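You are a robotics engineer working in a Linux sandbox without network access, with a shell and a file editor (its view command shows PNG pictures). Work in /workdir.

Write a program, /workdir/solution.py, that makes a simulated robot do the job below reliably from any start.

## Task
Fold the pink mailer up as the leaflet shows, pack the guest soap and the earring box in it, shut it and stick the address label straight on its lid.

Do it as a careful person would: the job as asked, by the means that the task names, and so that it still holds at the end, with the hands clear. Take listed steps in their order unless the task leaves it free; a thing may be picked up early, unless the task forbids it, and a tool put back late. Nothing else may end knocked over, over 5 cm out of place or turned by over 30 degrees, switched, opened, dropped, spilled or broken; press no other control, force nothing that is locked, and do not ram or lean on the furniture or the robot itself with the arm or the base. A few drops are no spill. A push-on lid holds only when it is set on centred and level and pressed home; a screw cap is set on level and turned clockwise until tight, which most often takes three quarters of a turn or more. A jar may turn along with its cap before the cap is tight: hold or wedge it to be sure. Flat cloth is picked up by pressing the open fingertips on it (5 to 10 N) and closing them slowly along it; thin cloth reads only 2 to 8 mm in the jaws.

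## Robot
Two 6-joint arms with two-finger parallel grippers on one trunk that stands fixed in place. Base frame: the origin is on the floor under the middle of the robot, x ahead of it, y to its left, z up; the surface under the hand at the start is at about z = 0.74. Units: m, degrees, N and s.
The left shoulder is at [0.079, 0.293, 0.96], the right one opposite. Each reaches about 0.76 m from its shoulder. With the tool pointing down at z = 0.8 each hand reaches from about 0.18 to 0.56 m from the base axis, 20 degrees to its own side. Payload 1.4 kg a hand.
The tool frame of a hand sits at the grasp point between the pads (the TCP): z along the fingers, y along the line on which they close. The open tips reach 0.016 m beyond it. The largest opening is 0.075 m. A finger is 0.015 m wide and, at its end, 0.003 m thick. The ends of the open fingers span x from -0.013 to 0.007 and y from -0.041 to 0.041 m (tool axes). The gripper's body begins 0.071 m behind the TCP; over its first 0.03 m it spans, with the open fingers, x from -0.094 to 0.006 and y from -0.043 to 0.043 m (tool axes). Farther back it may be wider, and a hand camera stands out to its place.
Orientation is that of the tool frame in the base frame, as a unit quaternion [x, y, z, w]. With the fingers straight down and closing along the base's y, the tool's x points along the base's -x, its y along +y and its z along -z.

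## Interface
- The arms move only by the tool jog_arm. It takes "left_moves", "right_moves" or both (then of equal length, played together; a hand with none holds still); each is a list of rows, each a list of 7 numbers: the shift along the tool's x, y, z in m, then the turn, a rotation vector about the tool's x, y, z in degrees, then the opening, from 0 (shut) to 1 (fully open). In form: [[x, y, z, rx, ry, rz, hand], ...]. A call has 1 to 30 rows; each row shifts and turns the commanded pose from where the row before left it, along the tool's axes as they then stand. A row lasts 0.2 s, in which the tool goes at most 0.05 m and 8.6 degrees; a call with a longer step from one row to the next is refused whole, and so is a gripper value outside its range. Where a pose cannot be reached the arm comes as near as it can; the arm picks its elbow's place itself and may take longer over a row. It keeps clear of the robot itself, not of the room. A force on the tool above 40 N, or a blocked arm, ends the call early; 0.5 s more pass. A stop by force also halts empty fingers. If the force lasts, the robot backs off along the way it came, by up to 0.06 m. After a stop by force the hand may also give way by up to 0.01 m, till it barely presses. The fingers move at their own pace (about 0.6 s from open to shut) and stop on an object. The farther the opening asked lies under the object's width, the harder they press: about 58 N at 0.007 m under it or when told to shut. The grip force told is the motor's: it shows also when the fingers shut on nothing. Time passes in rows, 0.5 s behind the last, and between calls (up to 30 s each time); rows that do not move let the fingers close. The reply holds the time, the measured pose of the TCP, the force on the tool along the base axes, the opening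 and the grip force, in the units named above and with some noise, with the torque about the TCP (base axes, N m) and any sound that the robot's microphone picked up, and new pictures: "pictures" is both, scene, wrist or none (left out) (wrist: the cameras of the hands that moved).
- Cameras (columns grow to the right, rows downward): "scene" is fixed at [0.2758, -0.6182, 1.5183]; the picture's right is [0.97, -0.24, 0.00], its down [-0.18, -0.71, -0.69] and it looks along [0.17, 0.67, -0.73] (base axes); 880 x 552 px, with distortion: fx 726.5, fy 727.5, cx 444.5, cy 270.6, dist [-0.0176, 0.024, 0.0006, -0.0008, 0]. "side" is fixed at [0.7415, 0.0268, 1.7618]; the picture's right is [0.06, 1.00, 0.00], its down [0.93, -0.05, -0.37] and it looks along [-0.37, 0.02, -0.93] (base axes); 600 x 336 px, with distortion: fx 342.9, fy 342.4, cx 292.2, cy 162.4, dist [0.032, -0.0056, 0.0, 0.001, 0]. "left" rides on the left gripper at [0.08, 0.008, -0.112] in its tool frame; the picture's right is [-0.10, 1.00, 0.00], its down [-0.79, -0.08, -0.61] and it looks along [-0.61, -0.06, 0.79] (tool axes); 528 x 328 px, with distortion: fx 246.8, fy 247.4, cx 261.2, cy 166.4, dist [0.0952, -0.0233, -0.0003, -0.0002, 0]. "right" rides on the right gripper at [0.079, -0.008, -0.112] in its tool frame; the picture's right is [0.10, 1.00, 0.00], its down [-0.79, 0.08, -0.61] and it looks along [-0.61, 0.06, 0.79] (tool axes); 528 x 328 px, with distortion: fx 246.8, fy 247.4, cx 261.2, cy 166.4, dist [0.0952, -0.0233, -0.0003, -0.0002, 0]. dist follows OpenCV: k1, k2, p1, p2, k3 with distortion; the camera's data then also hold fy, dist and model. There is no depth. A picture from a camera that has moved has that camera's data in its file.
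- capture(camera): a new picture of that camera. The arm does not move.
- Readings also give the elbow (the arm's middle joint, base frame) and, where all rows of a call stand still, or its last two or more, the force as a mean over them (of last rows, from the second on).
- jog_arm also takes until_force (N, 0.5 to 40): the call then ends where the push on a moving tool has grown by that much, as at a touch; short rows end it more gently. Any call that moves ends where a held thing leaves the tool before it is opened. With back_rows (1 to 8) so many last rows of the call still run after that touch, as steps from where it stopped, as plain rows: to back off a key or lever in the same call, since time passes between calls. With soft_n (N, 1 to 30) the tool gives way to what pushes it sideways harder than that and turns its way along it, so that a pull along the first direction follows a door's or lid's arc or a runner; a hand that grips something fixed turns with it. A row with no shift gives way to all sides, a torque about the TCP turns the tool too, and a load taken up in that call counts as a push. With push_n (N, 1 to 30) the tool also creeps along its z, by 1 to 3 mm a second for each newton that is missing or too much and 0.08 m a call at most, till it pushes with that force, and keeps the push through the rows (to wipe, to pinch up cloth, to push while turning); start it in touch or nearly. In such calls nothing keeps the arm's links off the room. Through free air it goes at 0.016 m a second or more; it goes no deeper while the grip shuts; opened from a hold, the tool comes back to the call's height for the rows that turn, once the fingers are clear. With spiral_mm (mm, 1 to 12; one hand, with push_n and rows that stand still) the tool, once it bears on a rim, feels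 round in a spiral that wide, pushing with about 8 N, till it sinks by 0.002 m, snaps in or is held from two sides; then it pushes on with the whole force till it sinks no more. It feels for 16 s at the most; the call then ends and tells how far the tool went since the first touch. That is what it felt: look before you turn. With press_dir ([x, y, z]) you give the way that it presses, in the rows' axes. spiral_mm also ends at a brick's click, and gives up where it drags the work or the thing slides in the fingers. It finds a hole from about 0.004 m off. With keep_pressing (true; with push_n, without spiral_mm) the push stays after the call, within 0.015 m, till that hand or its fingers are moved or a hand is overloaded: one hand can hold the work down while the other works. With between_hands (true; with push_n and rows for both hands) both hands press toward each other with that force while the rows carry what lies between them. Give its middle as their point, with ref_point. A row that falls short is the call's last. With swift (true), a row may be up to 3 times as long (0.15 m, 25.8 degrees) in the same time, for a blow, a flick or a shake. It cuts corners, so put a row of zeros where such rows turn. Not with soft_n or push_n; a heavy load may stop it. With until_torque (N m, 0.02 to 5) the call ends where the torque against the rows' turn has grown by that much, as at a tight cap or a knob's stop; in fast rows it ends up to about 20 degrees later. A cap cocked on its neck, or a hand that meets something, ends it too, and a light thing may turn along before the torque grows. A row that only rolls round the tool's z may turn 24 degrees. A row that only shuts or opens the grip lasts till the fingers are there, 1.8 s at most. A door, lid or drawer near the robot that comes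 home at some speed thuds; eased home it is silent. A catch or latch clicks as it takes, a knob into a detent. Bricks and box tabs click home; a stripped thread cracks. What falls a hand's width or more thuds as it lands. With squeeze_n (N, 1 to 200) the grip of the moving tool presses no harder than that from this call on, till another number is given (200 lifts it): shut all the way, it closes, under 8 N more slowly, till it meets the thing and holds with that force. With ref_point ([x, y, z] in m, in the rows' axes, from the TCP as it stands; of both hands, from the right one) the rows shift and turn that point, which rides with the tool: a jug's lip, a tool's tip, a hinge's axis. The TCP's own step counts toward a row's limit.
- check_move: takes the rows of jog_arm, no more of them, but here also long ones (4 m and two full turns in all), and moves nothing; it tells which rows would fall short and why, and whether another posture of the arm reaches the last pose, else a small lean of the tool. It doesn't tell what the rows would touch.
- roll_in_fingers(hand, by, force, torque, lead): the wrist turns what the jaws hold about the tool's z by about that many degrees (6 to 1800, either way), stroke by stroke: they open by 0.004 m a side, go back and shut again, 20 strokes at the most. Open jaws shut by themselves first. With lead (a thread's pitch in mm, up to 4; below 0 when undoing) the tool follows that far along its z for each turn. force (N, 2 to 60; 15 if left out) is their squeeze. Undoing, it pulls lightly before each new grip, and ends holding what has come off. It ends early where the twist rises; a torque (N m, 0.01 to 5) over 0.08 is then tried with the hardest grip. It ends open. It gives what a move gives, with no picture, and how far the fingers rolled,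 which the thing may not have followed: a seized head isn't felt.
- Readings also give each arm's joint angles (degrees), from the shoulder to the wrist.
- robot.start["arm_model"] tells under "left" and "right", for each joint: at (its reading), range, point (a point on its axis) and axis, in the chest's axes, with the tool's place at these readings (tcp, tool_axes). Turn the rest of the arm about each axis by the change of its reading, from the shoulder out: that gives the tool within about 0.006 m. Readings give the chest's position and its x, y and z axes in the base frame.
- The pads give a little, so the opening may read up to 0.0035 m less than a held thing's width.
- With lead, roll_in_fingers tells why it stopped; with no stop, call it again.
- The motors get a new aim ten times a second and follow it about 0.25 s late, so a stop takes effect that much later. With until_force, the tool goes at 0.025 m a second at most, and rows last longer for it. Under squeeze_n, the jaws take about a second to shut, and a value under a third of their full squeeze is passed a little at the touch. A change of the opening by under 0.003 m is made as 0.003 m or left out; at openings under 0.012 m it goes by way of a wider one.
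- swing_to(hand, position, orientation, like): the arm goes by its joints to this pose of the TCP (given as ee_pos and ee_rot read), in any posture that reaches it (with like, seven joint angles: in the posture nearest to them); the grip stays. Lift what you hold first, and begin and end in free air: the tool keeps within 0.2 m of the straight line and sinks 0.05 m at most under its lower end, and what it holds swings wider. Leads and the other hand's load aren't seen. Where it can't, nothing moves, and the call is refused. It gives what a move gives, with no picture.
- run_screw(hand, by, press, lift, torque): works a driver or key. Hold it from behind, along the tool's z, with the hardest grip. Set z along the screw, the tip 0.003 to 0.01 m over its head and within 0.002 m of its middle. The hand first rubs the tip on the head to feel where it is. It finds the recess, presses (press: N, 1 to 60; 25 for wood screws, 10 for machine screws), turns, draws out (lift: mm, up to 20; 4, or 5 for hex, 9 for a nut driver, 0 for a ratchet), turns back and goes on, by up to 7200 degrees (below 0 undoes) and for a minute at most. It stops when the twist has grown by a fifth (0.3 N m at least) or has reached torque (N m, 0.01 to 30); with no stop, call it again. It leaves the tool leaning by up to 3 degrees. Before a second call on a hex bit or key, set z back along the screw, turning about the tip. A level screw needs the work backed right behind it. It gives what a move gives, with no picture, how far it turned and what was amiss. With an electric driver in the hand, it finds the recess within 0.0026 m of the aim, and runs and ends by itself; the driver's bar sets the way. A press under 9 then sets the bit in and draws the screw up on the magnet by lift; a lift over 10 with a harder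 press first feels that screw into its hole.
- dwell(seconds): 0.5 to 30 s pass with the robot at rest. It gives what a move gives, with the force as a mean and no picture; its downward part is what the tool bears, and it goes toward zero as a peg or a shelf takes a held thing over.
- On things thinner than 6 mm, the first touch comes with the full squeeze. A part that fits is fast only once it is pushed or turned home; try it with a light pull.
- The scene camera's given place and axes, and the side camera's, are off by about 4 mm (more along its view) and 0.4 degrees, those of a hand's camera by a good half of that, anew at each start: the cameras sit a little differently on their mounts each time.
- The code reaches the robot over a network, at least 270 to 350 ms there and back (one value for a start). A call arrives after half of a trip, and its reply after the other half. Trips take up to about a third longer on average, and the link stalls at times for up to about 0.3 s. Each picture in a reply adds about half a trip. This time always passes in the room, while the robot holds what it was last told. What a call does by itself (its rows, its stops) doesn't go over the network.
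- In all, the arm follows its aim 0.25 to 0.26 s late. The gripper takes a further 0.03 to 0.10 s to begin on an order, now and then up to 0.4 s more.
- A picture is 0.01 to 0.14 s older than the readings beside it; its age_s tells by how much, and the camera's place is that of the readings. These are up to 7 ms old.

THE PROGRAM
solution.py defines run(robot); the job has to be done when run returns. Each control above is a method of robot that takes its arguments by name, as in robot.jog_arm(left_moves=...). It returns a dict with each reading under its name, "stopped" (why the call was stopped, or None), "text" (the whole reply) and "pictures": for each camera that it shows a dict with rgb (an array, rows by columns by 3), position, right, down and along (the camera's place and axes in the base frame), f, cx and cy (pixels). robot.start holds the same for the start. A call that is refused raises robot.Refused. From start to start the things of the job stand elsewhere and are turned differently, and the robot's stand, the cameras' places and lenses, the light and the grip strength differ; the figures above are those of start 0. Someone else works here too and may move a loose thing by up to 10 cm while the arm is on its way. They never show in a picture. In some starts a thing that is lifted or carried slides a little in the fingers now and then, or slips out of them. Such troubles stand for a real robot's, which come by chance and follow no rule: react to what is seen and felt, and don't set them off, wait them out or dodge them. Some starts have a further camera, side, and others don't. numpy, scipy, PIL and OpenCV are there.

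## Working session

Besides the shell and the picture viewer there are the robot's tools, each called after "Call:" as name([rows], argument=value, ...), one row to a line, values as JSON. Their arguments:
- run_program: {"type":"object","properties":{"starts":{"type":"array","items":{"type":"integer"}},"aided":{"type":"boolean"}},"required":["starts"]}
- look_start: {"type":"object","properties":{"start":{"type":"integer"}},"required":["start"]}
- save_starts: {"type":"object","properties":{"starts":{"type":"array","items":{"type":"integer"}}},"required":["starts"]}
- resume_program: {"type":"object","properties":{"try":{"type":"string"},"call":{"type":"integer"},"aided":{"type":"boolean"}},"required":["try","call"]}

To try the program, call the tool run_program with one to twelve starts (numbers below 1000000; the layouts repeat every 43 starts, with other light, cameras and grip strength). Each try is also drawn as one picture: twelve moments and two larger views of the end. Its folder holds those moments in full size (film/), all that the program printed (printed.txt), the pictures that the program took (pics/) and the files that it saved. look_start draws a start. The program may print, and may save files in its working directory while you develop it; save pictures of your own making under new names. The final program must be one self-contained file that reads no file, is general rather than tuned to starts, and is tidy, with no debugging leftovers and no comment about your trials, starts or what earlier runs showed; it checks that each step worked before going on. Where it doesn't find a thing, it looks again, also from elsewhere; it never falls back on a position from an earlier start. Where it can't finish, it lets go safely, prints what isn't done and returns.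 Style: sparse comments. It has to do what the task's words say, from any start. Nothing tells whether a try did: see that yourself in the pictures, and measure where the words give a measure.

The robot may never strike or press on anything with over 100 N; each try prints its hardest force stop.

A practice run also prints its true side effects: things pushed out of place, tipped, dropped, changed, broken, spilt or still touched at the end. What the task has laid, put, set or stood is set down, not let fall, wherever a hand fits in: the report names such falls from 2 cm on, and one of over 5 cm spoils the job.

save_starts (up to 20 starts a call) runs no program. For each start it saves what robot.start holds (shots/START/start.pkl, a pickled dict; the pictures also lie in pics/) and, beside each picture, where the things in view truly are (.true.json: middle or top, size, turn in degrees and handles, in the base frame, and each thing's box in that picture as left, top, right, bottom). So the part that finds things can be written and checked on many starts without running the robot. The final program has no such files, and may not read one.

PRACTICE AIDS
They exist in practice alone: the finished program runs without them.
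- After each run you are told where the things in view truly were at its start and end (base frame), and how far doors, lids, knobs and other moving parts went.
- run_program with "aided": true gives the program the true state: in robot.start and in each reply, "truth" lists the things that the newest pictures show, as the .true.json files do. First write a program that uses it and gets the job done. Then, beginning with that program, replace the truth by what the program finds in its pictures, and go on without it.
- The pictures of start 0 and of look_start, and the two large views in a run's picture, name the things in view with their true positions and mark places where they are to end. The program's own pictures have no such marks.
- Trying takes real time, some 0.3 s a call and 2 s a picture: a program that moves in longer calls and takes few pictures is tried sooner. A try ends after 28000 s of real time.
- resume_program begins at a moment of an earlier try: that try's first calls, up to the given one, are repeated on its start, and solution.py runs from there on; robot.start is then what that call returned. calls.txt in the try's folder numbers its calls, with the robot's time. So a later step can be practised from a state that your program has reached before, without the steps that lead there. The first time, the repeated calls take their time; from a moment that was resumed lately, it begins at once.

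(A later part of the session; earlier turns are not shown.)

Call:
run_program(starts=[575,560,562,565,567,569,572,591,594,597,601,602])

```text
start 575: the program ran to its end; ended at 1465 s after 527 calls; force stops 0; side effects: none; picture: runs/084_start575/film.png
truly, at the start (base frame, m): pink mailer middle [0.402, -0.146, 0.741], turned -65.0 degrees; guest soap middle [0.253, 0.086, 0.749], turned 37.0 degrees; pink mailer inside top [0.406, -0.144, 0.743], turned -65.0 degrees; earring box middle [0.35, 0.159, 0.749], turned -101.0 degrees; address label middle [0.356, -0.455, 0.815], turned -99.0 degrees; pink mailer right front ear middle [0.378, -0.282, 0.741], turned to -0.0 degrees (shut 90.0, open 0.0); label feeder middle [0.406, -0.463, 0.777], turned -99.0 degrees; pink mailer left inner wall middle [0.321, 0.027, 0.741], turned to -0.0 degrees (shut 90.0, open 0.0); pink mailer front wall middle [0.329, -0.181, 0.741], turned to 0.0 degrees (shut 90.0, open 0.0); pink mailer left wall top middle [0.335, -0.003, 0.741], turned to -0.0 degrees (shut 90.0, open 0.0); pink mailer right outer wall middle [0.455, -0.258, 0.741], turned to -0.0 degrees (shut 90.0, open 0.0); pink mailer right wall top middle [0.47, -0.288, 0.741], turned to -0.0 degrees (shut 90.0, open 0.0); pink mailer right inner wall middle [0.484, -0.318, 0.741], turned to -0.0 degrees (shut 90.0, open 0.0); pink mailer left outer wall middle [0.349, -0.033, 0.741], turned to -0.0 degrees (shut 90.0, open 0.0); pink mailer left front ear middle [0.281, -0.078, 0.741], turned to -0.0 degrees (shut 90.0, open 0.0); pink mailer left back ear middle [0.427, -0.009, 0.741], turned to 0.0 degrees (shut 90.0, open 0.0)
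truly, at the end (base frame, m): pink mailer middle [0.417, 0.002, 0.741], turned -120.0 degrees; guest soap middle [0.369, 0.271, 0.749], turned 159.0 degrees; pink mailer inside top [0.42, 0.0, 0.743], turned -120.0 degrees; earring box middle [0.548, 0.315, 0.749], turned -111.0 degrees; address label middle [0.356, -0.455, 0.815], turned -99.0 degrees; pink mailer right lid wing middle [0.474, -0.152, 0.823], turned to -0.8 degrees (shut 90.0, open 0.0); pink mailer right inner wall middle [0.322, -0.161, 0.763], turned to 0.7 degrees (shut 90.0, open 0.0); pink mailer left front ear middle [0.427, 0.126, 0.771], turned to 4.9 degrees (shut 90.0, open 0.0); pink mailer right back ear middle [0.416, -0.11, 0.777], turned to 71.3 degrees (shut 90.0, open 0.0); pink mailer right wall top middle [0.338, -0.133, 0.756], turned to 0.6 degrees (shut 90.0, open 0.0); pink mailer right outer wall middle [0.355, -0.104, 0.748], turned to 12.6 degrees (shut 90.0, open 0.0); pink mailer left inner wall middle [0.51, 0.164, 0.759], turned to -0.0 degrees (shut 90.0, open 0.0); pink mailer right front ear middle [0.343, -0.06, 0.773], turned to 86.6 degrees (shut 90.0, open 0.0); pink mailer left wall top middle [0.496, 0.138, 0.743], turned to 27.6 degrees (shut 90.0, open 0.0); pink mailer left outer wall middle [0.479, 0.11, 0.742], turned to 0.2 degrees (shut 90.0, open 0.0); pink mailer front wall middle [0.369, 0.03, 0.772], turned to 83.2 degrees (shut 90.0, open 0.0)
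truly, parts that move: pink mailer right front ear turns from 90 (shut) to 0 (open) degrees: -0 at the start, -18.6 to 172 on the way, 86.6 at the end; pink mailer left inner wall turns from 90 (shut) to 0 (open) degrees: -0 at the start, -0.9 to 2.9 on the way, -0 at the end; pink mailer front wall turns from 90 (shut) to 0 (open) degrees: 0 at the start, 0 to 143 on the way, 83.2 at the end; pink mailer left wall top turns from 90 (shut) to 0 (open) degrees: -0 at the start, -0 to 34.4 on the way, 27.6 at the end; pink mailer right outer wall turns from 90 (shut) to 0 (open) degrees: -0 at the start, -0 to 72.4 on the way, 12.6 at the end; pink mailer right wall top turns from 90 (shut) to 0 (open) degrees: -0 at the start, -0.1 to 7.4 on the way, 0.6 at the end; pink mailer right inner wall turns from 90 (shut) to 0 (open) degrees: -0 at the start, -0 to 6.7 on the way, 0.7 at the end; pink mailer left outer wall turns from 90 (shut) to 0 (open) degrees: -0 at the start, -0.7 to 3.4 on the way, 0.2 at the end
trying again: a place is out of reach
trying again: the mailer is not to be seen
trying again: the mailer is not to be seen
trying again: a side wall did not come up
locking the side walls: build walls failed: a side wall did not come up
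trying again: a side wall did not come up
trying again: a side wall did not come up
trying again: a side wall did not come up
locking the side walls: build walls failed: a side wall did not come up
trying again: a hand would meet the robot's base
trying again: a side wall did not come up
trying again: a side wall did not come up
locking the side walls: build walls failed: a side wall did not come up
Not done: locking the side walls; packing the soap and the earring box; shutting the lid; sticking the label on

start 560: the program ran to its end; ended at 733 s after 242 calls; force stops 1, the hardest at 40 N; side effects: none; picture: runs/084_start560/film.png
truly, at the start (base frame, m): pink mailer middle [0.285, -0.018, 0.741], turned -102.0 degrees; guest soap middle [0.574, 0.233, 0.749], turned 175.0 degrees; pink mailer inside top [0.289, -0.018, 0.743], turned -102.0 degrees; earring box middle [0.431, 0.361, 0.749], turned 165.0 degrees; address label middle [0.378, -0.335, 0.815], turned -123.0 degrees; pink mailer left wall top middle [0.317, 0.137, 0.741], turned to -0.0 degrees (shut 90.0, open 0.0); pink mailer left inner wall middle [0.323, 0.169, 0.741], turned to -0.0 degrees (shut 90.0, open 0.0); pink mailer left outer wall middle [0.31, 0.104, 0.741], turned to -0.0 degrees (shut 90.0, open 0.0); pink mailer right back ear middle [0.341, -0.144, 0.741], turned to 0.0 degrees (shut 90.0, open 0.0); pink mailer right outer wall middle [0.26, -0.139, 0.741], turned to -0.0 degrees (shut 90.0, open 0.0); pink mailer back wall middle [0.365, -0.034, 0.741], turned to -0.0 degrees (shut 90.0, open 0.0); pink mailer left front ear middle [0.229, 0.109, 0.741], turned to -0.0 degrees (shut 90.0, open 0.0); pink mailer right wall top middle [0.253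, -0.172, 0.741], turned to -0.0 degrees (shut 90.0, open 0.0); pink mailer left back ear middle [0.386, 0.076, 0.741], turned to 0.0 degrees (shut 90.0, open 0.0); pink mailer right inner wall middle [0.246, -0.204, 0.741], turned to -0.0 degrees (shut 90.0, open 0.0); pink mailer right lid wing middle [0.423, -0.153, 0.741], turned to 0.0 degrees (shut 90.0, open 0.0)
truly, at the end (base frame, m): pink mailer middle [0.45, -0.013, 0.741], turned -78.0 degrees; guest soap middle [0.452, 0.027, 0.752], turned -167.0 degrees; pink mailer inside top [0.454, -0.012, 0.743], turned -78.0 degrees; earring box middle [0.462, -0.032, 0.752], turned -168.0 degrees; address label middle [0.453, -0.028, 0.802], turned -78.0 degrees; pink mailer left wall top middle [0.431, 0.076, 0.803], turned to 81.7 degrees (shut 90.0, open 0.0); pink mailer left outer wall middle [0.43, 0.079, 0.772], turned to 89.6 degrees (shut 90.0, open 0.0); pink mailer left front ear middle [0.402, 0.069, 0.771], turned to 89.5 degrees (shut 90.0, open 0.0); pink mailer left inner wall middle [0.432, 0.072, 0.774], turned to 97.5 degrees (shut 90.0, open 0.0); pink mailer right wall top middle [0.469, -0.101, 0.802], turned to 93.7 degrees (shut 90.0, open 0.0); pink mailer left lid wing middle [0.435, 0.063, 0.778], turned to 102.0 degrees (shut 90.0, open 0.0); pink mailer left back ear middle [0.459, 0.081, 0.77], turned to 89.5 degrees (shut 90.0, open 0.0); pink mailer right front ear middle [0.44, -0.107, 0.771], turned to 89.5 degrees (shut 90.0, open 0.0); pink mailer right outer wall middle [0.47, -0.104, 0.772], turned to 89.6 degrees (shut 90.0, open 0.0); pink mailer right lid wing middle [0.467, -0.088, 0.778], turned to 103.2 degrees (shut 90.0, open 0.0); pink mailer right inner wall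 middle [0.468, -0.097, 0.772], turned to 85.6 degrees (shut 90.0, open 0.0)
truly, parts that move: pink mailer left wall top turns from 90 (shut) to 0 (open) degrees: -0 at the start, -0 to 99 on the way, 81.7 at the end; pink mailer left inner wall turns from 90 (shut) to 0 (open) degrees: -0 at the start, -0 to 110.5 on the way, 97.5 at the end; pink mailer left outer wall turns from 90 (shut) to 0 (open) degrees: -0 at the start, -0 to 90.4 on the way, 89.6 at the end; pink mailer right back ear turns from 90 (shut) to 0 (open) degrees: 0 at the start, 0 to 172 on the way, 89.5 at the end; pink mailer right outer wall turns from 90 (shut) to 0 (open) degrees: -0 at the start, -0 to 90.4 on the way, 89.6 at the end; pink mailer back wall turns from 90 (shut) to 0 (open) degrees: -0 at the start, -0 to 91.4 on the way, 91.2 at the end; pink mailer left front ear turns from 90 (shut) to 0 (open) degrees: -0 at the start, -46.9 to 172 on the way, 89.5 at the end; pink mailer right wall top turns from 90 (shut) to 0 (open) degrees: -0 at the start, -0.1 to 99.1 on the way, 93.7 at the end
trying again: stopped in row 13 (right hand): the force on the tool passed its limit at 40 N (the readings are from after the stop); the commanded pose is now the measured one
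The mailer is packed, shut and labelled.

start 562: the program ran to its end; ended at 913 s after 304 calls; force stops 1, the hardest at 40 N; side effects: none; picture: runs/084_start562/film.png
truly, at the start (base frame, m): pink mailer middle [0.505, 0.099, 0.741], turned 38.0 degrees; guest soap middle [0.6, 0.377, 0.749], turned 169.0 degrees; pink mailer inside top [0.503, 0.102, 0.743], turned 38.0 degrees; earring box middle [0.363, 0.381, 0.749], turned -165.0 degrees; address label middle [0.454, -0.205, 0.815], turned -116.0 degrees; pink mailer left inner wall middle [0.355, -0.018, 0.741], turned to -0.0 degrees (shut 90.0, open 0.0); pink mailer left wall top middle [0.381, 0.002, 0.741], turned to -0.0 degrees (shut 90.0, open 0.0); pink mailer left lid wing middle [0.323, 0.163, 0.741], turned to 0.0 degrees (shut 90.0, open 0.0); pink mailer tuck flap middle [0.359, 0.288, 0.741], turned to -0.0 degrees (shut 90.0, open 0.0); pink mailer lid middle [0.406, 0.227, 0.741], turned to -0.0 degrees (shut 90.0, open 0.0); pink mailer left outer wall middle [0.408, 0.023, 0.741], turned to -0.0 degrees (shut 90.0, open 0.0); pink mailer left back ear middle [0.367, 0.094, 0.741], turned to 0.0 degrees (shut 90.0, open 0.0); pink mailer left front ear middle [0.466, -0.034, 0.741], turned to -0.0 degrees (shut 90.0, open 0.0); pink mailer back wall middle [0.455, 0.164, 0.741], turned to -0.0 degrees (shut 90.0, open 0.0); pink mailer right lid wing middle [0.488, 0.291, 0.741], turned to 0.0 degrees (shut 90.0, open 0.0); pink mailer right back ear middle [0.545, 0.232, 0.741], turned to 0.0 degrees (shut 90.0, open 0.0)
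truly, at the end (base frame, m): pink mailer middle [0.513, -0.003, 0.741], turned -90.0 degrees; guest soap middle [0.512, 0.032, 0.752], turned -179.0 degrees; pink mailer inside top [0.517, -0.003, 0.743], turned -90.0 degrees; earring box middle [0.52, -0.031, 0.752], turned -90.0 degrees; address label middle [0.514, -0.026, 0.802], turned -91.0 degrees; label feeder middle [0.499, -0.227, 0.777], turned -116.0 degrees; pink mailer right wall top middle [0.512, -0.093, 0.802], turned to 93.8 degrees (shut 90.0, open 0.0); pink mailer left wall top middle [0.513, 0.088, 0.803], turned to 81.1 degrees (shut 90.0, open 0.0); pink mailer right front ear middle [0.483, -0.092, 0.771], turned to 89.4 degrees (shut 90.0, open 0.0); pink mailer left front ear middle [0.484, 0.088, 0.771], turned to 89.5 degrees (shut 90.0, open 0.0); pink mailer right outer wall middle [0.512, -0.096, 0.772], turned to 89.6 degrees (shut 90.0, open 0.0); pink mailer left outer wall middle [0.513, 0.091, 0.772], turned to 89.6 degrees (shut 90.0, open 0.0); pink mailer right inner wall middle [0.512, -0.089, 0.772], turned to 85.5 degrees (shut 90.0, open 0.0); pink mailer right lid wing middle [0.514, -0.079, 0.778], turned to 103.1 degrees (shut 90.0, open 0.0); pink mailer left inner wall middle [0.513, 0.084, 0.774], turned to 98.1 degrees (shut 90.0, open 0.0); pink mailer left lid wing middle [0.515, 0.075, 0.778], turned to 101.9 degrees (shut 90.0, open 0.0)
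truly, parts that move: pink mailer left inner wall turns from 90 (shut) to 0 (open) degrees: -0 at the start, -0 to 111.3 on the way, 98.1 at the end; pink mailer left wall top turns from 90 (shut) to 0 (open) degrees: -0 at the start, -0.1 to 97.4 on the way, 81.1 at the end; pink mailer left lid wing turns from 90 (shut) to 0 (open) degrees: 0 at the start, 0 to 172 on the way, 101.9 at the end; pink mailer tuck flap turns from 90 (shut) to 0 (open) degrees: -0 at the start, -0 to 121.6 on the way, 88.1 at the end; pink mailer lid turns from 90 (shut) to 0 (open) degrees: -0 at the start, -0 to 91.5 on the way, 91.5 at the end; pink mailer left outer wall turns from 90 (shut) to 0 (open) degrees: -0 at the start, -0 to 90.5 on the way, 89.6 at the end; pink mailer left back ear turns from 90 (shut) to 0 (open) degrees: 0 at the start, 0 to 172 on the way, 89.5 at the end; pink mailer left front ear turns from 90 (shut) to 0 (open) degrees: -0 at the start, -44.6 to 172 on the way, 89.5 at the end
trying again: stopped in row 5 (right hand): the force on the tool passed its limit at 40 N (the readings are from after the stop); the commanded pose is now the measured one
trying again: the lid caught on its way down
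The mailer is packed, shut and labelled.

start 565: the program ran to its end; ended at 716 s after 234 calls; force stops 1, the hardest at 40 N; side effects: none; picture: runs/084_start565/film.png
truly, at the start (base frame, m): pink mailer middle [0.46, 0.02, 0.741], turned -66.0 degrees; guest soap middle [0.545, 0.398, 0.749], turned 137.0 degrees; pink mailer inside top [0.464, 0.021, 0.743], turned -66.0 degrees; earring box middle [0.434, 0.327, 0.749], turned -9.0 degrees; address label middle [0.409, -0.36, 0.815], turned -68.0 degrees; pink mailer left front ear middle [0.341, 0.09, 0.741], turned to -0.0 degrees (shut 90.0, open 0.0); label feeder middle [0.456, -0.342, 0.777], turned -68.0 degrees; pink mailer left inner wall middle [0.383, 0.194, 0.741], turned to -0.0 degrees (shut 90.0, open 0.0); pink mailer left wall top middle [0.396, 0.164, 0.741], turned to -0.0 degrees (shut 90.0, open 0.0); pink mailer left outer wall middle [0.41, 0.133, 0.741], turned to -0.0 degrees (shut 90.0, open 0.0); pink mailer left back ear middle [0.488, 0.155, 0.741], turned to 0.0 degrees (shut 90.0, open 0.0); pink mailer front wall middle [0.385, -0.014, 0.741], turned to 0.0 degrees (shut 90.0, open 0.0); pink mailer back wall middle [0.535, 0.053, 0.741], turned to -0.0 degrees (shut 90.0, open 0.0); pink mailer left lid wing middle [0.567, 0.181, 0.741], turned to 0.0 degrees (shut 90.0, open 0.0); pink mailer right front ear middle [0.432, -0.116, 0.741], turned to -0.0 degrees (shut 90.0, open 0.0); pink mailer lid middle [0.609, 0.085, 0.741], turned to -0.0 degrees (shut 90.0, open 0.0)
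truly, at the end (base frame, m): pink mailer middle [0.416, 0.012, 0.741], turned -39.0 degrees; guest soap middle [0.384, 0.035, 0.752], turned -130.0 degrees; pink mailer inside top [0.419, 0.015, 0.743], turned -39.0 degrees; earring box middle [0.439, 0.001, 0.752], turned 49.0 degrees; address label middle [0.43, 0.005, 0.802], turned -38.0 degrees; pink mailer left wall top middle [0.346, 0.068, 0.803], turned to 81.3 degrees (shut 90.0, open 0.0); pink mailer left back ear middle [0.364, 0.09, 0.77], turned to 89.5 degrees (shut 90.0, open 0.0); pink mailer left outer wall middle [0.343, 0.07, 0.772], turned to 89.6 degrees (shut 90.0, open 0.0); pink mailer left lid wing middle [0.357, 0.061, 0.778], turned to 101.8 degrees (shut 90.0, open 0.0); pink mailer left inner wall middle [0.349, 0.066, 0.774], turned to 98.0 degrees (shut 90.0, open 0.0); pink mailer left front ear middle [0.328, 0.045, 0.771], turned to 89.6 degrees (shut 90.0, open 0.0); pink mailer front wall middle [0.384, -0.029, 0.772], turned to 89.2 degrees (shut 90.0, open 0.0); pink mailer tuck flap middle [0.386, -0.026, 0.771], turned to 88.1 degrees (shut 90.0, open 0.0); pink mailer right front ear middle [0.468, -0.068, 0.771], turned to 89.5 degrees (shut 90.0, open 0.0); pink mailer right wall top middle [0.486, -0.045, 0.802], turned to 93.3 degrees (shut 90.0, open 0.0); pink mailer lid middle [0.416, 0.012, 0.8], turned to 91.5 degrees (shut 90.0, open 0.0)
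truly, parts that move: pink mailer left front ear turns from 90 (shut) to 0 (open) degrees: -0 at the start, -35 to 172 on the way, 89.6 at the end; pink mailer left inner wall turns from 90 (shut) to 0 (open) degrees: -0 at the start, -0 to 111.1 on the way, 98 at the end; pink mailer left wall top turns from 90 (shut) to 0 (open) degrees: -0 at the start, -0.1 to 99 on the way, 81.3 at the end; pink mailer left outer wall turns from 90 (shut) to 0 (open) degrees: -0 at the start, -0 to 90.4 on the way, 89.6 at the end; pink mailer left back ear turns from 90 (shut) to 0 (open) degrees: 0 at the start, 0 to 172 on the way, 89.5 at the end; pink mailer front wall turns from 90 (shut) to 0 (open) degrees: 0 at the start, 0 to 148.6 on the way, 89.2 at the end; pink mailer back wall turns from 90 (shut) to 0 (open) degrees: -0 at the start, -0 to 91.3 on the way, 91.2 at the end; pink mailer left lid wing turns from 90 (shut) to 0 (open) degrees: 0 at the start, 0 to 172 on the way, 101.8 at the end
trying again: stopped in row 4 (right hand): the force on the tool passed its limit at 40 N (the readings are from after the stop); the commanded pose is now the measured one
The mailer is packed, shut and labelled.

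start 567: the program ran to its end; ended at 945 s after 300 calls; force stops 0; side effects: none; picture: runs/084_start567/film.png
truly, at the start (base frame, m): pink mailer middle [0.346, -0.045, 0.741], turned 111.0 degrees; guest soap middle [0.435, 0.188, 0.749], turned 100.0 degrees; pink mailer inside top [0.342, -0.047, 0.743], turned 111.0 degrees; earring box middle [0.292, 0.264, 0.749], turned 130.0 degrees; address label middle [0.271, -0.424, 0.815], turned -118.0 degrees; pink mailer right wall top middle [0.29, 0.102, 0.741], turned to -0.0 degrees (shut 90.0, open 0.0); pink mailer right inner wall middle [0.278, 0.133, 0.741], turned to -0.0 degrees (shut 90.0, open 0.0); pink mailer left back ear middle [0.311, -0.179, 0.741], turned to 0.0 degrees (shut 90.0, open 0.0); pink mailer right outer wall middle [0.302, 0.07, 0.741], turned to -0.0 degrees (shut 90.0, open 0.0); pink mailer right front ear middle [0.381, 0.088, 0.741], turned to -0.0 degrees (shut 90.0, open 0.0); pink mailer back wall middle [0.269, -0.075, 0.741], turned to -0.0 degrees (shut 90.0, open 0.0); pink mailer left outer wall middle [0.39, -0.161, 0.741], turned to -0.0 degrees (shut 90.0, open 0.0); pink mailer left wall top middle [0.402, -0.193, 0.741], turned to -0.0 degrees (shut 90.0, open 0.0); pink mailer left lid wing middle [0.231, -0.201, 0.741], turned to 0.0 degrees (shut 90.0, open 0.0); pink mailer lid middle [0.194, -0.103, 0.741], turned to -0.0 degrees (shut 90.0, open 0.0); pink mailer right back ear middle [0.231, 0.031, 0.741], turned to 0.0 degrees (shut 90.0, open 0.0)
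truly, at the end (base frame, m): pink mailer middle [0.438, 0.002, 0.741], turned -58.0 degrees; guest soap middle [0.422, 0.037, 0.752], turned -147.0 degrees; pink mailer inside top [0.441, 0.004, 0.743], turned -58.0 degrees; earring box middle [0.455, -0.018, 0.752], turned -150.0 degrees; address label middle [0.442, -0.016, 0.802], turned -53.0 degrees; pink mailer left wall top middle [0.391, 0.078, 0.803], turned to 81.4 degrees (shut 90.0, open 0.0); pink mailer left outer wall middle [0.389, 0.081, 0.772], turned to 89.6 degrees (shut 90.0, open 0.0); pink mailer left inner wall middle [0.393, 0.075, 0.774], turned to 97.8 degrees (shut 90.0, open 0.0); pink mailer left lid wing middle [0.398, 0.068, 0.778], turned to 101.9 degrees (shut 90.0, open 0.0); pink mailer left front ear middle [0.366, 0.063, 0.771], turned to 89.5 degrees (shut 90.0, open 0.0); pink mailer right wall top middle [0.485, -0.075, 0.802], turned to 93.8 degrees (shut 90.0, open 0.0); pink mailer right lid wing middle [0.479, -0.063, 0.778], turned to 103.2 degrees (shut 90.0, open 0.0); pink mailer front wall middle [0.394, -0.026, 0.772], turned to 89.2 degrees (shut 90.0, open 0.0); pink mailer right outer wall middle [0.487, -0.078, 0.772], turned to 89.6 degrees (shut 90.0, open 0.0); pink mailer right inner wall middle [0.483, -0.072, 0.772], turned to 85.5 degrees (shut 90.0, open 0.0); pink mailer tuck flap middle [0.396, -0.024, 0.771], turned to 88.1 degrees (shut 90.0, open 0.0)
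truly, parts that move: pink mailer right wall top turns from 90 (shut) to 0 (open) degrees: -0 at the start, -0 to 99.1 on the way, 93.8 at the end; pink mailer right inner wall turns from 90 (shut) to 0 (open) degrees: -0 at the start, -0 to 109.5 on the way, 85.5 at the end; pink mailer left back ear turns from 90 (shut) to 0 (open) degrees: 0 at the start, 0 to 172 on the way, 89.5 at the end; pink mailer right outer wall turns from 90 (shut) to 0 (open) degrees: -0 at the start, -0 to 90.5 on the way, 89.6 at the end; pink mailer right front ear turns from 90 (shut) to 0 (open) degrees: -0 at the start, -49.4 to 172 on the way, 89.6 at the end; pink mailer back wall turns from 90 (shut) to 0 (open) degrees: -0 at the start, -0.1 to 92.7 on the way, 91.2 at the end; pink mailer left outer wall turns from 90 (shut) to 0 (open) degrees: -0 at the start, -0 to 90.4 on the way, 89.6 at the end; pink mailer left wall top turns from 90 (shut) to 0 (open) degrees: -0 at the start, -0.2 to 98.1 on the way, 81.4 at the end
The mailer is packed, shut and labelled.

start 569: the program ran to its end; ended at 799 s after 262 calls; force stops 0; side effects: none; picture: runs/084_start569/film.png
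truly, at the start (base frame, m): pink mailer middle [0.408, -0.054, 0.741], turned -53.0 degrees; guest soap middle [0.553, 0.208, 0.749], turned -162.0 degrees; pink mailer inside top [0.412, -0.052, 0.743], turned -53.0 degrees; earring box middle [0.47, 0.346, 0.749], turned 92.0 degrees; address label middle [0.471, -0.454, 0.815], turned -63.0 degrees; pink mailer front wall middle [0.343, -0.103, 0.741], turned to 0.0 degrees (shut 90.0, open 0.0); pink mailer left inner wall middle [0.294, 0.099, 0.741], turned to -0.0 degrees (shut 90.0, open 0.0); pink mailer left back ear middle [0.405, 0.084, 0.741], turned to 0.0 degrees (shut 90.0, open 0.0); pink mailer left front ear middle [0.276, -0.012, 0.741], turned to -0.0 degrees (shut 90.0, open 0.0); pink mailer left wall top middle [0.314, 0.072, 0.741], turned to -0.0 degrees (shut 90.0, open 0.0); pink mailer right front ear middle [0.411, -0.192, 0.741], turned to -0.0 degrees (shut 90.0, open 0.0); pink mailer left outer wall middle [0.334, 0.045, 0.741], turned to -0.0 degrees (shut 90.0, open 0.0); pink mailer left lid wing middle [0.476, 0.127, 0.741], turned to 0.0 degrees (shut 90.0, open 0.0); pink mailer right outer wall middle [0.483, -0.153, 0.741], turned to -0.0 degrees (shut 90.0, open 0.0); pink mailer back wall middle [0.474, -0.005, 0.741], turned to -0.0 degrees (shut 90.0, open 0.0); pink mailer right wall top middle [0.503, -0.18, 0.741], turned to -0.0 degrees (shut 90.0, open 0.0)
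truly, at the end (base frame, m): pink mailer middle [0.415, 0.011, 0.741], turned -26.0 degrees; guest soap middle [0.386, 0.032, 0.752], turned -117.0 degrees; pink mailer inside top [0.417, 0.015, 0.743], turned -26.0 degrees; earring box middle [0.44, 0.006, 0.752], turned 154.0 degrees; address label middle [0.428, 0.004, 0.802], turned -26.0 degrees; pink mailer left wall top middle [0.334, 0.051, 0.803], turned to 81.9 degrees (shut 90.0, open 0.0); pink mailer left back ear middle [0.347, 0.076, 0.77], turned to 89.5 degrees (shut 90.0, open 0.0); pink mailer left lid wing middle [0.346, 0.047, 0.778], turned to 102.0 degrees (shut 90.0, open 0.0); pink mailer front wall middle [0.392, -0.036, 0.772], turned to 89.2 degrees (shut 90.0, open 0.0); pink mailer left outer wall middle [0.331, 0.053, 0.772], turned to 89.6 degrees (shut 90.0, open 0.0); pink mailer left inner wall middle [0.338, 0.049, 0.774], turned to 97.4 degrees (shut 90.0, open 0.0); pink mailer tuck flap middle [0.393, -0.033, 0.771], turned to 88.1 degrees (shut 90.0, open 0.0); pink mailer back wall middle [0.438, 0.056, 0.772], turned to 91.2 degrees (shut 90.0, open 0.0); pink mailer lid middle [0.415, 0.011, 0.8], turned to 91.5 degrees (shut 90.0, open 0.0); pink mailer left front ear middle [0.321, 0.025, 0.771], turned to 89.5 degrees (shut 90.0, open 0.0); pink mailer right wall top middle [0.496, -0.029, 0.802], turned to 93.4 degrees (shut 90.0, open 0.0)
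truly, parts that move: pink mailer front wall turns from 90 (shut) to 0 (open) degrees: 0 at the start, 0 to 156.6 on the way, 89.2 at the end; pink mailer left inner wall turns from 90 (shut) to 0 (open) degrees: -0 at the start, -0 to 109.1 on the way, 97.4 at the end; pink mailer left back ear turns from 90 (shut) to 0 (open) degrees: 0 at the start, 0 to 172 on the way, 89.5 at the end; pink mailer left front ear turns from 90 (shut) to 0 (open) degrees: -0 at the start, -64 to 172 on the way, 89.5 at the end; pink mailer left wall top turns from 90 (shut) to 0 (open) degrees: -0 at the start, -0.1 to 98.9 on the way, 81.9 at the end; pink mailer right front ear turns from 90 (shut) to 0 (open) degrees: -0 at the start, -64 to 172 on the way, 89.6 at the end; pink mailer left outer wall turns from 90 (shut) to 0 (open) degrees: -0 at the start, -0 to 90.4 on the way, 89.6 at the end; pink mailer left lid wing turns from 90 (shut) to 0 (open) degrees: 0 at the start, 0 to 172 on the way, 102 at the end
trying again: the guest soap slipped out of the fingers
The mailer is packed, shut and labelled.

start 572: the program ran to its end; ended at 780 s after 256 calls; force stops 1, the hardest at 40 N; side effects: none; picture: runs/084_start572/film.png
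truly, at the start (base frame, m): pink mailer middle [0.351, 0.052, 0.741], turned -112.0 degrees; guest soap middle [0.466, 0.409, 0.749], turned 110.0 degrees; pink mailer inside top [0.354, 0.051, 0.743], turned -112.0 degrees; earring box middle [0.607, 0.202, 0.749], turned 167.0 degrees; address label middle [0.523, -0.252, 0.815], turned -118.0 degrees; pink mailer left front ear middle [0.317, 0.186, 0.741], turned to -0.0 degrees (shut 90.0, open 0.0); pink mailer right front ear middle [0.234, -0.023, 0.741], turned to -0.0 degrees (shut 90.0, open 0.0); pink mailer right outer wall middle [0.305, -0.063, 0.741], turned to -0.0 degrees (shut 90.0, open 0.0); pink mailer right wall top middle [0.292, -0.095, 0.741], turned to -0.0 degrees (shut 90.0, open 0.0); pink mailer right inner wall middle [0.28, -0.125, 0.741], turned to -0.0 degrees (shut 90.0, open 0.0); pink mailer left wall top middle [0.409, 0.199, 0.741], turned to -0.0 degrees (shut 90.0, open 0.0); pink mailer left outer wall middle [0.396, 0.167, 0.741], turned to -0.0 degrees (shut 90.0, open 0.0); pink mailer left inner wall middle [0.421, 0.23, 0.741], turned to -0.0 degrees (shut 90.0, open 0.0); pink mailer front wall middle [0.275, 0.082, 0.741], turned to 0.0 degrees (shut 90.0, open 0.0); pink mailer right back ear middle [0.384, -0.082, 0.741], turned to 0.0 degrees (shut 90.0, open 0.0); pink mailer left back ear middle [0.467, 0.127, 0.741], turned to 0.0 degrees (shut 90.0, open 0.0)
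truly, at the end (base frame, m): pink mailer middle [0.441, 0.036, 0.741], turned -92.0 degrees; pink mailer inside top [0.445, 0.036, 0.743], turned -92.0 degrees; earring box middle [0.449, 0.011, 0.752], turned 177.0 degrees; address label middle [0.44, 0.011, 0.802], turned -91.0 degrees; pink mailer left wall top middle [0.444, 0.126, 0.803], turned to 80.9 degrees (shut 90.0, open 0.0); pink mailer right wall top middle [0.437, -0.054, 0.802], turned to 93.8 degrees (shut 90.0, open 0.0); pink mailer left front ear middle [0.415, 0.127, 0.771], turned to 89.5 degrees (shut 90.0, open 0.0); pink mailer right front ear middle [0.408, -0.053, 0.771], turned to 89.5 degrees (shut 90.0, open 0.0); pink mailer left outer wall middle [0.445, 0.129, 0.772], turned to 89.6 degrees (shut 90.0, open 0.0); pink mailer left inner wall middle [0.444, 0.122, 0.774], turned to 98.3 degrees (shut 90.0, open 0.0); pink mailer right outer wall middle [0.437, -0.058, 0.772], turned to 89.6 degrees (shut 90.0, open 0.0); pink mailer left lid wing middle [0.445, 0.113, 0.778], turned to 101.8 degrees (shut 90.0, open 0.0); pink mailer right inner wall middle [0.437, -0.05, 0.772], turned to 85.6 degrees (shut 90.0, open 0.0); pink mailer right lid wing middle [0.439, -0.041, 0.778], turned to 103.2 degrees (shut 90.0, open 0.0); pink mailer left back ear middle [0.473, 0.125, 0.77], turned to 89.5 degrees (shut 90.0, open 0.0); pink mailer lid middle [0.441, 0.036, 0.8], turned to 91.5 degrees (shut 90.0, open 0.0)
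truly, parts that move: pink mailer left front ear turns from 90 (shut) to 0 (open) degrees: -0 at the start, -54.1 to 172 on the way, 89.5 at the end; pink mailer right front ear turns from 90 (shut) to 0 (open) degrees: -0 at the start, -54.1 to 172 on the way, 89.5 at the end; pink mailer right outer wall turns from 90 (shut) to 0 (open) degrees: -0 at the start, -0 to 90.4 on the way, 89.6 at the end; pink mailer right wall top turns from 90 (shut) to 0 (open) degrees: -0 at the start, -0.1 to 99.2 on the way, 93.8 at the end; pink mailer right inner wall turns from 90 (shut) to 0 (open) degrees: -0 at the start, -0 to 110.8 on the way, 85.6 at the end; pink mailer left wall top turns from 90 (shut) to 0 (open) degrees: -0 at the start, -0.1 to 99.2 on the way, 80.9 at the end; pink mailer left outer wall turns from 90 (shut) to 0 (open) degrees: -0 at the start, -0 to 90.4 on the way, 89.6 at the end; pink mailer left inner wall turns from 90 (shut) to 0 (open) degrees: -0 at the start, -0 to 110.6 on the way, 98.3 at the end
trying again: the front wall did not come up
trying again: stopped in row 13 (right hand): the force on the tool passed its limit at 40 N (the readings are from after the stop); the commanded pose is now the measured one
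The mailer is packed, shut and labelled.

start 591: the program ran to its end; ended at 820 s after 263 calls; force stops 0; side effects: none; picture: runs/084_start591/film.png
truly, at the start (base frame, m): pink mailer middle [0.441, -0.027, 0.741], turned -118.0 degrees; guest soap middle [0.623, 0.189, 0.749], turned 33.0 degrees; pink mailer inside top [0.445, -0.028, 0.743], turned -118.0 degrees; earring box middle [0.634, 0.374, 0.749], turned 133.0 degrees; address label middle [0.568, -0.315, 0.815], turned -115.0 degrees; pink mailer right front ear middle [0.317, -0.087, 0.741], turned to -0.0 degrees (shut 90.0, open 0.0); pink mailer right wall top middle [0.366, -0.165, 0.741], turned to -0.0 degrees (shut 90.0, open 0.0); pink mailer right inner wall middle [0.351, -0.194, 0.741], turned to -0.0 degrees (shut 90.0, open 0.0); pink mailer right outer wall middle [0.382, -0.136, 0.741], turned to -0.0 degrees (shut 90.0, open 0.0); pink mailer right back ear middle [0.459, -0.164, 0.741], turned to 0.0 degrees (shut 90.0, open 0.0); pink mailer front wall middle [0.369, 0.012, 0.741], turned to 0.0 degrees (shut 90.0, open 0.0); pink mailer left front ear middle [0.424, 0.111, 0.741], turned to -0.0 degrees (shut 90.0, open 0.0); pink mailer back wall middle [0.514, -0.066, 0.741], turned to -0.0 degrees (shut 90.0, open 0.0); pink mailer right lid wing middle [0.535, -0.196, 0.741], turned to 0.0 degrees (shut 90.0, open 0.0); pink mailer lid middle [0.584, -0.104, 0.741], turned to -0.0 degrees (shut 90.0, open 0.0); pink mailer left outer wall middle [0.5, 0.083, 0.741], turned to -0.0 degrees (shut 90.0, open 0.0)
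truly, at the end (base frame, m): pink mailer middle [0.441, 0.012, 0.741], turned -95.0 degrees; guest soap middle [0.451, 0.049, 0.752], turned -4.0 degrees; pink mailer inside top [0.444, 0.012, 0.743], turned -95.0 degrees; earring box middle [0.435, -0.016, 0.752], turned 84.0 degrees; address label middle [0.437, -0.011, 0.802], turned -95.0 degrees; pink mailer right wall top middle [0.432, -0.078, 0.802], turned to 94.1 degrees (shut 90.0, open 0.0); pink mailer left wall top middle [0.449, 0.102, 0.803], turned to 80.8 degrees (shut 90.0, open 0.0); pink mailer right front ear middle [0.403, -0.075, 0.771], turned to 89.9 degrees (shut 90.0, open 0.0); pink mailer right outer wall middle [0.432, -0.081, 0.772], turned to 89.6 degrees (shut 90.0, open 0.0); pink mailer left front ear middle [0.42, 0.105, 0.771], turned to 89.5 degrees (shut 90.0, open 0.0); pink mailer right inner wall middle [0.432, -0.074, 0.772], turned to 85.2 degrees (shut 90.0, open 0.0); pink mailer right lid wing middle [0.434, -0.065, 0.778], turned to 103.1 degrees (shut 90.0, open 0.0); pink mailer left outer wall middle [0.449, 0.105, 0.772], turned to 89.6 degrees (shut 90.0, open 0.0); pink mailer left inner wall middle [0.449, 0.098, 0.774], turned to 98.5 degrees (shut 90.0, open 0.0); pink mailer left lid wing middle [0.449, 0.089, 0.778], turned to 101.7 degrees (shut 90.0, open 0.0); pink mailer right back ear middle [0.46, -0.08, 0.77], turned to 89.5 degrees (shut 90.0, open 0.0)
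truly, parts that move: pink mailer right front ear turns from 90 (shut) to 0 (open) degrees: -0 at the start, -41 to 172 on the way, 89.9 at the end; pink mailer right wall top turns from 90 (shut) to 0 (open) degrees: -0 at the start, -0 to 98.8 on the way, 94.1 at the end; pink mailer right inner wall turns from 90 (shut) to 0 (open) degrees: -0 at the start, -0 to 111.6 on the way, 85.2 at the end; pink mailer right outer wall turns from 90 (shut) to 0 (open) degrees: -0 at the start, -0 to 90.4 on the way, 89.6 at the end; pink mailer right back ear turns from 90 (shut) to 0 (open) degrees: 0 at the start, 0 to 172 on the way, 89.5 at the end; pink mailer front wall turns from 90 (shut) to 0 (open) degrees: 0 at the start, 0 to 150 on the way, 89.3 at the end; pink mailer left front ear turns from 90 (shut) to 0 (open) degrees: -0 at the start, -41 to 172 on the way, 89.5 at the end; pink mailer back wall turns from 90 (shut) to 0 (open) degrees: -0 at the start, -0 to 91.3 on the way, 91.2 at the end
The mailer is packed, shut and labelled.

start 594: the program ran to its end; ended at 856 s after 280 calls; force stops 1, the hardest at 40 N; side effects: none; picture: runs/084_start594/film.png
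truly, at the start (base frame, m): pink mailer middle [0.441, 0.027, 0.741], turned 149.0 degrees; guest soap middle [0.435, 0.449, 0.749], turned -122.0 degrees; pink mailer inside top [0.439, 0.023, 0.743], turned 149.0 degrees; earring box middle [0.356, 0.27, 0.749], turned -102.0 degrees; address label middle [0.524, -0.294, 0.815], turned -83.0 degrees; pink mailer right lid wing middle [0.269, -0.06, 0.741], turned to 0.0 degrees (shut 90.0, open 0.0); pink mailer right back ear middle [0.304, 0.015, 0.741], turned to 0.0 degrees (shut 90.0, open 0.0); pink mailer lid middle [0.358, -0.113, 0.741], turned to -0.0 degrees (shut 90.0, open 0.0); pink mailer back wall middle [0.399, -0.044, 0.741], turned to -0.0 degrees (shut 90.0, open 0.0); pink mailer tuck flap middle [0.319, -0.179, 0.741], turned to -0.0 degrees (shut 90.0, open 0.0); pink mailer right outer wall middle [0.335, 0.09, 0.741], turned to -0.0 degrees (shut 90.0, open 0.0); pink mailer right wall top middle [0.306, 0.107, 0.741], turned to -0.0 degrees (shut 90.0, open 0.0); pink mailer right inner wall middle [0.277, 0.124, 0.741], turned to -0.0 degrees (shut 90.0, open 0.0); pink mailer right front ear middle [0.386, 0.153, 0.741], turned to -0.0 degrees (shut 90.0, open 0.0); pink mailer left lid wing middle [0.448, -0.166, 0.741], turned to 0.0 degrees (shut 90.0, open 0.0); pink mailer left back ear middle [0.497, -0.1, 0.741], turned to 0.0 degrees (shut 90.0, open 0.0)
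truly, at the end (base frame, m): pink mailer middle [0.412, 0.006, 0.741], turned -41.0 degrees; pink mailer inside top [0.415, 0.009, 0.743], turned -41.0 degrees; earring box middle [0.435, -0.006, 0.752], turned -42.0 degrees; address label middle [0.428, -0.006, 0.802], turned -42.0 degrees; pink mailer left wall top middle [0.344, 0.065, 0.803], turned to 81.2 degrees (shut 90.0, open 0.0); pink mailer left back ear middle [0.363, 0.087, 0.77], turned to 89.5 degrees (shut 90.0, open 0.0); pink mailer left outer wall middle [0.342, 0.068, 0.772], turned to 89.6 degrees (shut 90.0, open 0.0); pink mailer left lid wing middle [0.355, 0.058, 0.778], turned to 102.0 degrees (shut 90.0, open 0.0); pink mailer left inner wall middle [0.347, 0.063, 0.774], turned to 98.0 degrees (shut 90.0, open 0.0); pink mailer left front ear middle [0.325, 0.043, 0.771], turned to 89.8 degrees (shut 90.0, open 0.0); pink mailer front wall middle [0.378, -0.033, 0.772], turned to 89.3 degrees (shut 90.0, open 0.0); pink mailer tuck flap middle [0.38, -0.031, 0.771], turned to 88.1 degrees (shut 90.0, open 0.0); pink mailer right front ear middle [0.461, -0.075, 0.771], turned to 89.6 degrees (shut 90.0, open 0.0); pink mailer right wall top middle [0.48, -0.053, 0.802], turned to 93.2 degrees (shut 90.0, open 0.0); pink mailer lid middle [0.412, 0.007, 0.8], turned to 91.5 degrees (shut 90.0, open 0.0); pink mailer back wall middle [0.446, 0.045, 0.772], turned to 91.2 degrees (shut 90.0, open 0.0)
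truly, parts that move: pink mailer right lid wing turns from 90 (shut) to 0 (open) degrees: 0 at the start, 0 to 172 on the way, 103.1 at the end; pink mailer right back ear turns from 90 (shut) to 0 (open) degrees: 0 at the start, 0 to 172 on the way, 89.5 at the end; pink mailer lid turns from 90 (shut) to 0 (open) degrees: -0 at the start, -4.4 to 91.5 on the way, 91.5 at the end; pink mailer back wall turns from 90 (shut) to 0 (open) degrees: -0 at the start, -0 to 91.3 on the way, 91.2 at the end; pink mailer tuck flap turns from 90 (shut) to 0 (open) degrees: -0 at the start, -0.2 to 117.1 on the way, 88.1 at the end; pink mailer right outer wall turns from 90 (shut) to 0 (open) degrees: -0 at the start, -0 to 90.4 on the way, 89.6 at the end; pink mailer right wall top turns from 90 (shut) to 0 (open) degrees: -0 at the start, -0.1 to 98.9 on the way, 93.2 at the end; pink mailer right inner wall turns from 90 (shut) to 0 (open) degrees: -0 at the start, -0 to 111 on the way, 86.1 at the end
trying again: stopped in row 13 (right hand): the force on the tool passed its limit at 40 N (the readings are from after the stop); the commanded pose is now the measured one
The mailer is packed, shut and labelled.

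start 597: the program ran to its end; ended at 880 s after 289 calls; force stops 0; side effects: none; picture: runs/084_start597/film.png
truly, at the start (base frame, m): pink mailer middle [0.406, -0.068, 0.741], turned -104.0 degrees; guest soap middle [0.48, 0.338, 0.749], turned 26.0 degrees; pink mailer inside top [0.41, -0.069, 0.743], turned -104.0 degrees; earring box middle [0.352, 0.186, 0.749], turned -13.0 degrees; address label middle [0.466, -0.411, 0.815], turned -104.0 degrees; pink mailer right outer wall middle [0.375, -0.188, 0.741], turned to -0.0 degrees (shut 90.0, open 0.0); pink mailer right wall top middle [0.367, -0.221, 0.741], turned to -0.0 degrees (shut 90.0, open 0.0); pink mailer right front ear middle [0.3, -0.157, 0.741], turned to -0.0 degrees (shut 90.0, open 0.0); pink mailer left front ear middle [0.357, 0.061, 0.741], turned to -0.0 degrees (shut 90.0, open 0.0); pink mailer right inner wall middle [0.359, -0.253, 0.741], turned to -0.0 degrees (shut 90.0, open 0.0); pink mailer right back ear middle [0.456, -0.197, 0.741], turned to 0.0 degrees (shut 90.0, open 0.0); pink mailer front wall middle [0.327, -0.048, 0.741], turned to 0.0 degrees (shut 90.0, open 0.0); pink mailer left wall top middle [0.446, 0.085, 0.741], turned to -0.0 degrees (shut 90.0, open 0.0); pink mailer left inner wall middle [0.454, 0.117, 0.741], turned to -0.0 degrees (shut 90.0, open 0.0); pink mailer back wall middle [0.486, -0.089, 0.741], turned to -0.0 degrees (shut 90.0, open 0.0); pink mailer left outer wall middle [0.437, 0.052, 0.741], turned to -0.0 degrees (shut 90.0, open 0.0)
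truly, at the end (base frame, m): pink mailer middle [0.43, 0.004, 0.741], turned -58.0 degrees; guest soap middle [0.417, 0.039, 0.752], turned 33.0 degrees; pink mailer inside top [0.434, 0.006, 0.743], turned -58.0 degrees; earring box middle [0.45, -0.014, 0.752], turned 32.0 degrees; address label middle [0.442, -0.014, 0.802], turned -59.0 degrees; pink mailer left wall top middle [0.383, 0.081, 0.803], turned to 81.1 degrees (shut 90.0, open 0.0); pink mailer left outer wall middle [0.381, 0.083, 0.772], turned to 89.6 degrees (shut 90.0, open 0.0); pink mailer left back ear middle [0.407, 0.095, 0.77], turned to 89.5 degrees (shut 90.0, open 0.0); pink mailer left inner wall middle [0.385, 0.077, 0.774], turned to 98.1 degrees (shut 90.0, open 0.0); pink mailer left lid wing middle [0.39, 0.07, 0.778], turned to 101.8 degrees (shut 90.0, open 0.0); pink mailer right wall top middle [0.478, -0.073, 0.802], turned to 93.7 degrees (shut 90.0, open 0.0); pink mailer left front ear middle [0.358, 0.065, 0.771], turned to 89.6 degrees (shut 90.0, open 0.0); pink mailer right front ear middle [0.453, -0.088, 0.771], turned to 89.5 degrees (shut 90.0, open 0.0); pink mailer right lid wing middle [0.472, -0.061, 0.778], turned to 103.1 degrees (shut 90.0, open 0.0); pink mailer right outer wall middle [0.48, -0.075, 0.772], turned to 89.6 degrees (shut 90.0, open 0.0); pink mailer right inner wall middle [0.476, -0.069, 0.772], turned to 85.6 degrees (shut 90.0, open 0.0)
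truly, parts that move: pink mailer right outer wall turns from 90 (shut) to 0 (open) degrees: -0 at the start, -0 to 90.5 on the way, 89.6 at the end; pink mailer right wall top turns from 90 (shut) to 0 (open) degrees: -0 at the start, -0.1 to 98.9 on the way, 93.7 at the end; pink mailer right front ear turns from 90 (shut) to 0 (open) degrees: -0 at the start, -32.5 to 172 on the way, 89.5 at the end; pink mailer left front ear turns from 90 (shut) to 0 (open) degrees: -0 at the start, -32.5 to 172 on the way, 89.6 at the end; pink mailer right inner wall turns from 90 (shut) to 0 (open) degrees: -0 at the start, -0 to 110.6 on the way, 85.6 at the end; pink mailer right back ear turns from 90 (shut) to 0 (open) degrees: 0 at the start, 0 to 172 on the way, 89.5 at the end; pink mailer front wall turns from 90 (shut) to 0 (open) degrees: 0 at the start, 0 to 148 on the way, 89.3 at the end; pink mailer left wall top turns from 90 (shut) to 0 (open) degrees: -0 at the start, -0.1 to 99.4 on the way, 81.1 at the end
trying again: the earring box slipped out of the fingers
trying again: the earring box is out of reach
The mailer is packed, shut and labelled.

start 601: the program ran to its end; ended at 691 s after 219 calls; force stops 0; side effects: none; picture: runs/084_start601/film.png
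truly, at the start (base frame, m): pink mailer middle [0.378, 0.034, 0.741], turned -60.0 degrees; guest soap middle [0.386, 0.374, 0.749], turned 118.0 degrees; pink mailer inside top [0.382, 0.036, 0.743], turned -60.0 degrees; earring box middle [0.337, 0.483, 0.749], turned -104.0 degrees; address label middle [0.496, -0.242, 0.815], turned -108.0 degrees; pink mailer front wall middle [0.308, -0.006, 0.741], turned to 0.0 degrees (shut 90.0, open 0.0); pink mailer right front ear middle [0.365, -0.103, 0.741], turned to -0.0 degrees (shut 90.0, open 0.0); pink mailer left front ear middle [0.252, 0.092, 0.741], turned to -0.0 degrees (shut 90.0, open 0.0); pink mailer right outer wall middle [0.44, -0.073, 0.741], turned to -0.0 degrees (shut 90.0, open 0.0); pink mailer right wall top middle [0.457, -0.103, 0.741], turned to -0.0 degrees (shut 90.0, open 0.0); pink mailer left inner wall middle [0.283, 0.2, 0.741], turned to -0.0 degrees (shut 90.0, open 0.0); pink mailer left wall top middle [0.3, 0.171, 0.741], turned to -0.0 degrees (shut 90.0, open 0.0); pink mailer left outer wall middle [0.317, 0.142, 0.741], turned to -0.0 degrees (shut 90.0, open 0.0); pink mailer right inner wall middle [0.473, -0.131, 0.741], turned to -0.0 degrees (shut 90.0, open 0.0); pink mailer back wall middle [0.45, 0.075, 0.741], turned to -0.0 degrees (shut 90.0, open 0.0); pink mailer left back ear middle [0.392, 0.172, 0.741], turned to 0.0 degrees (shut 90.0, open 0.0)
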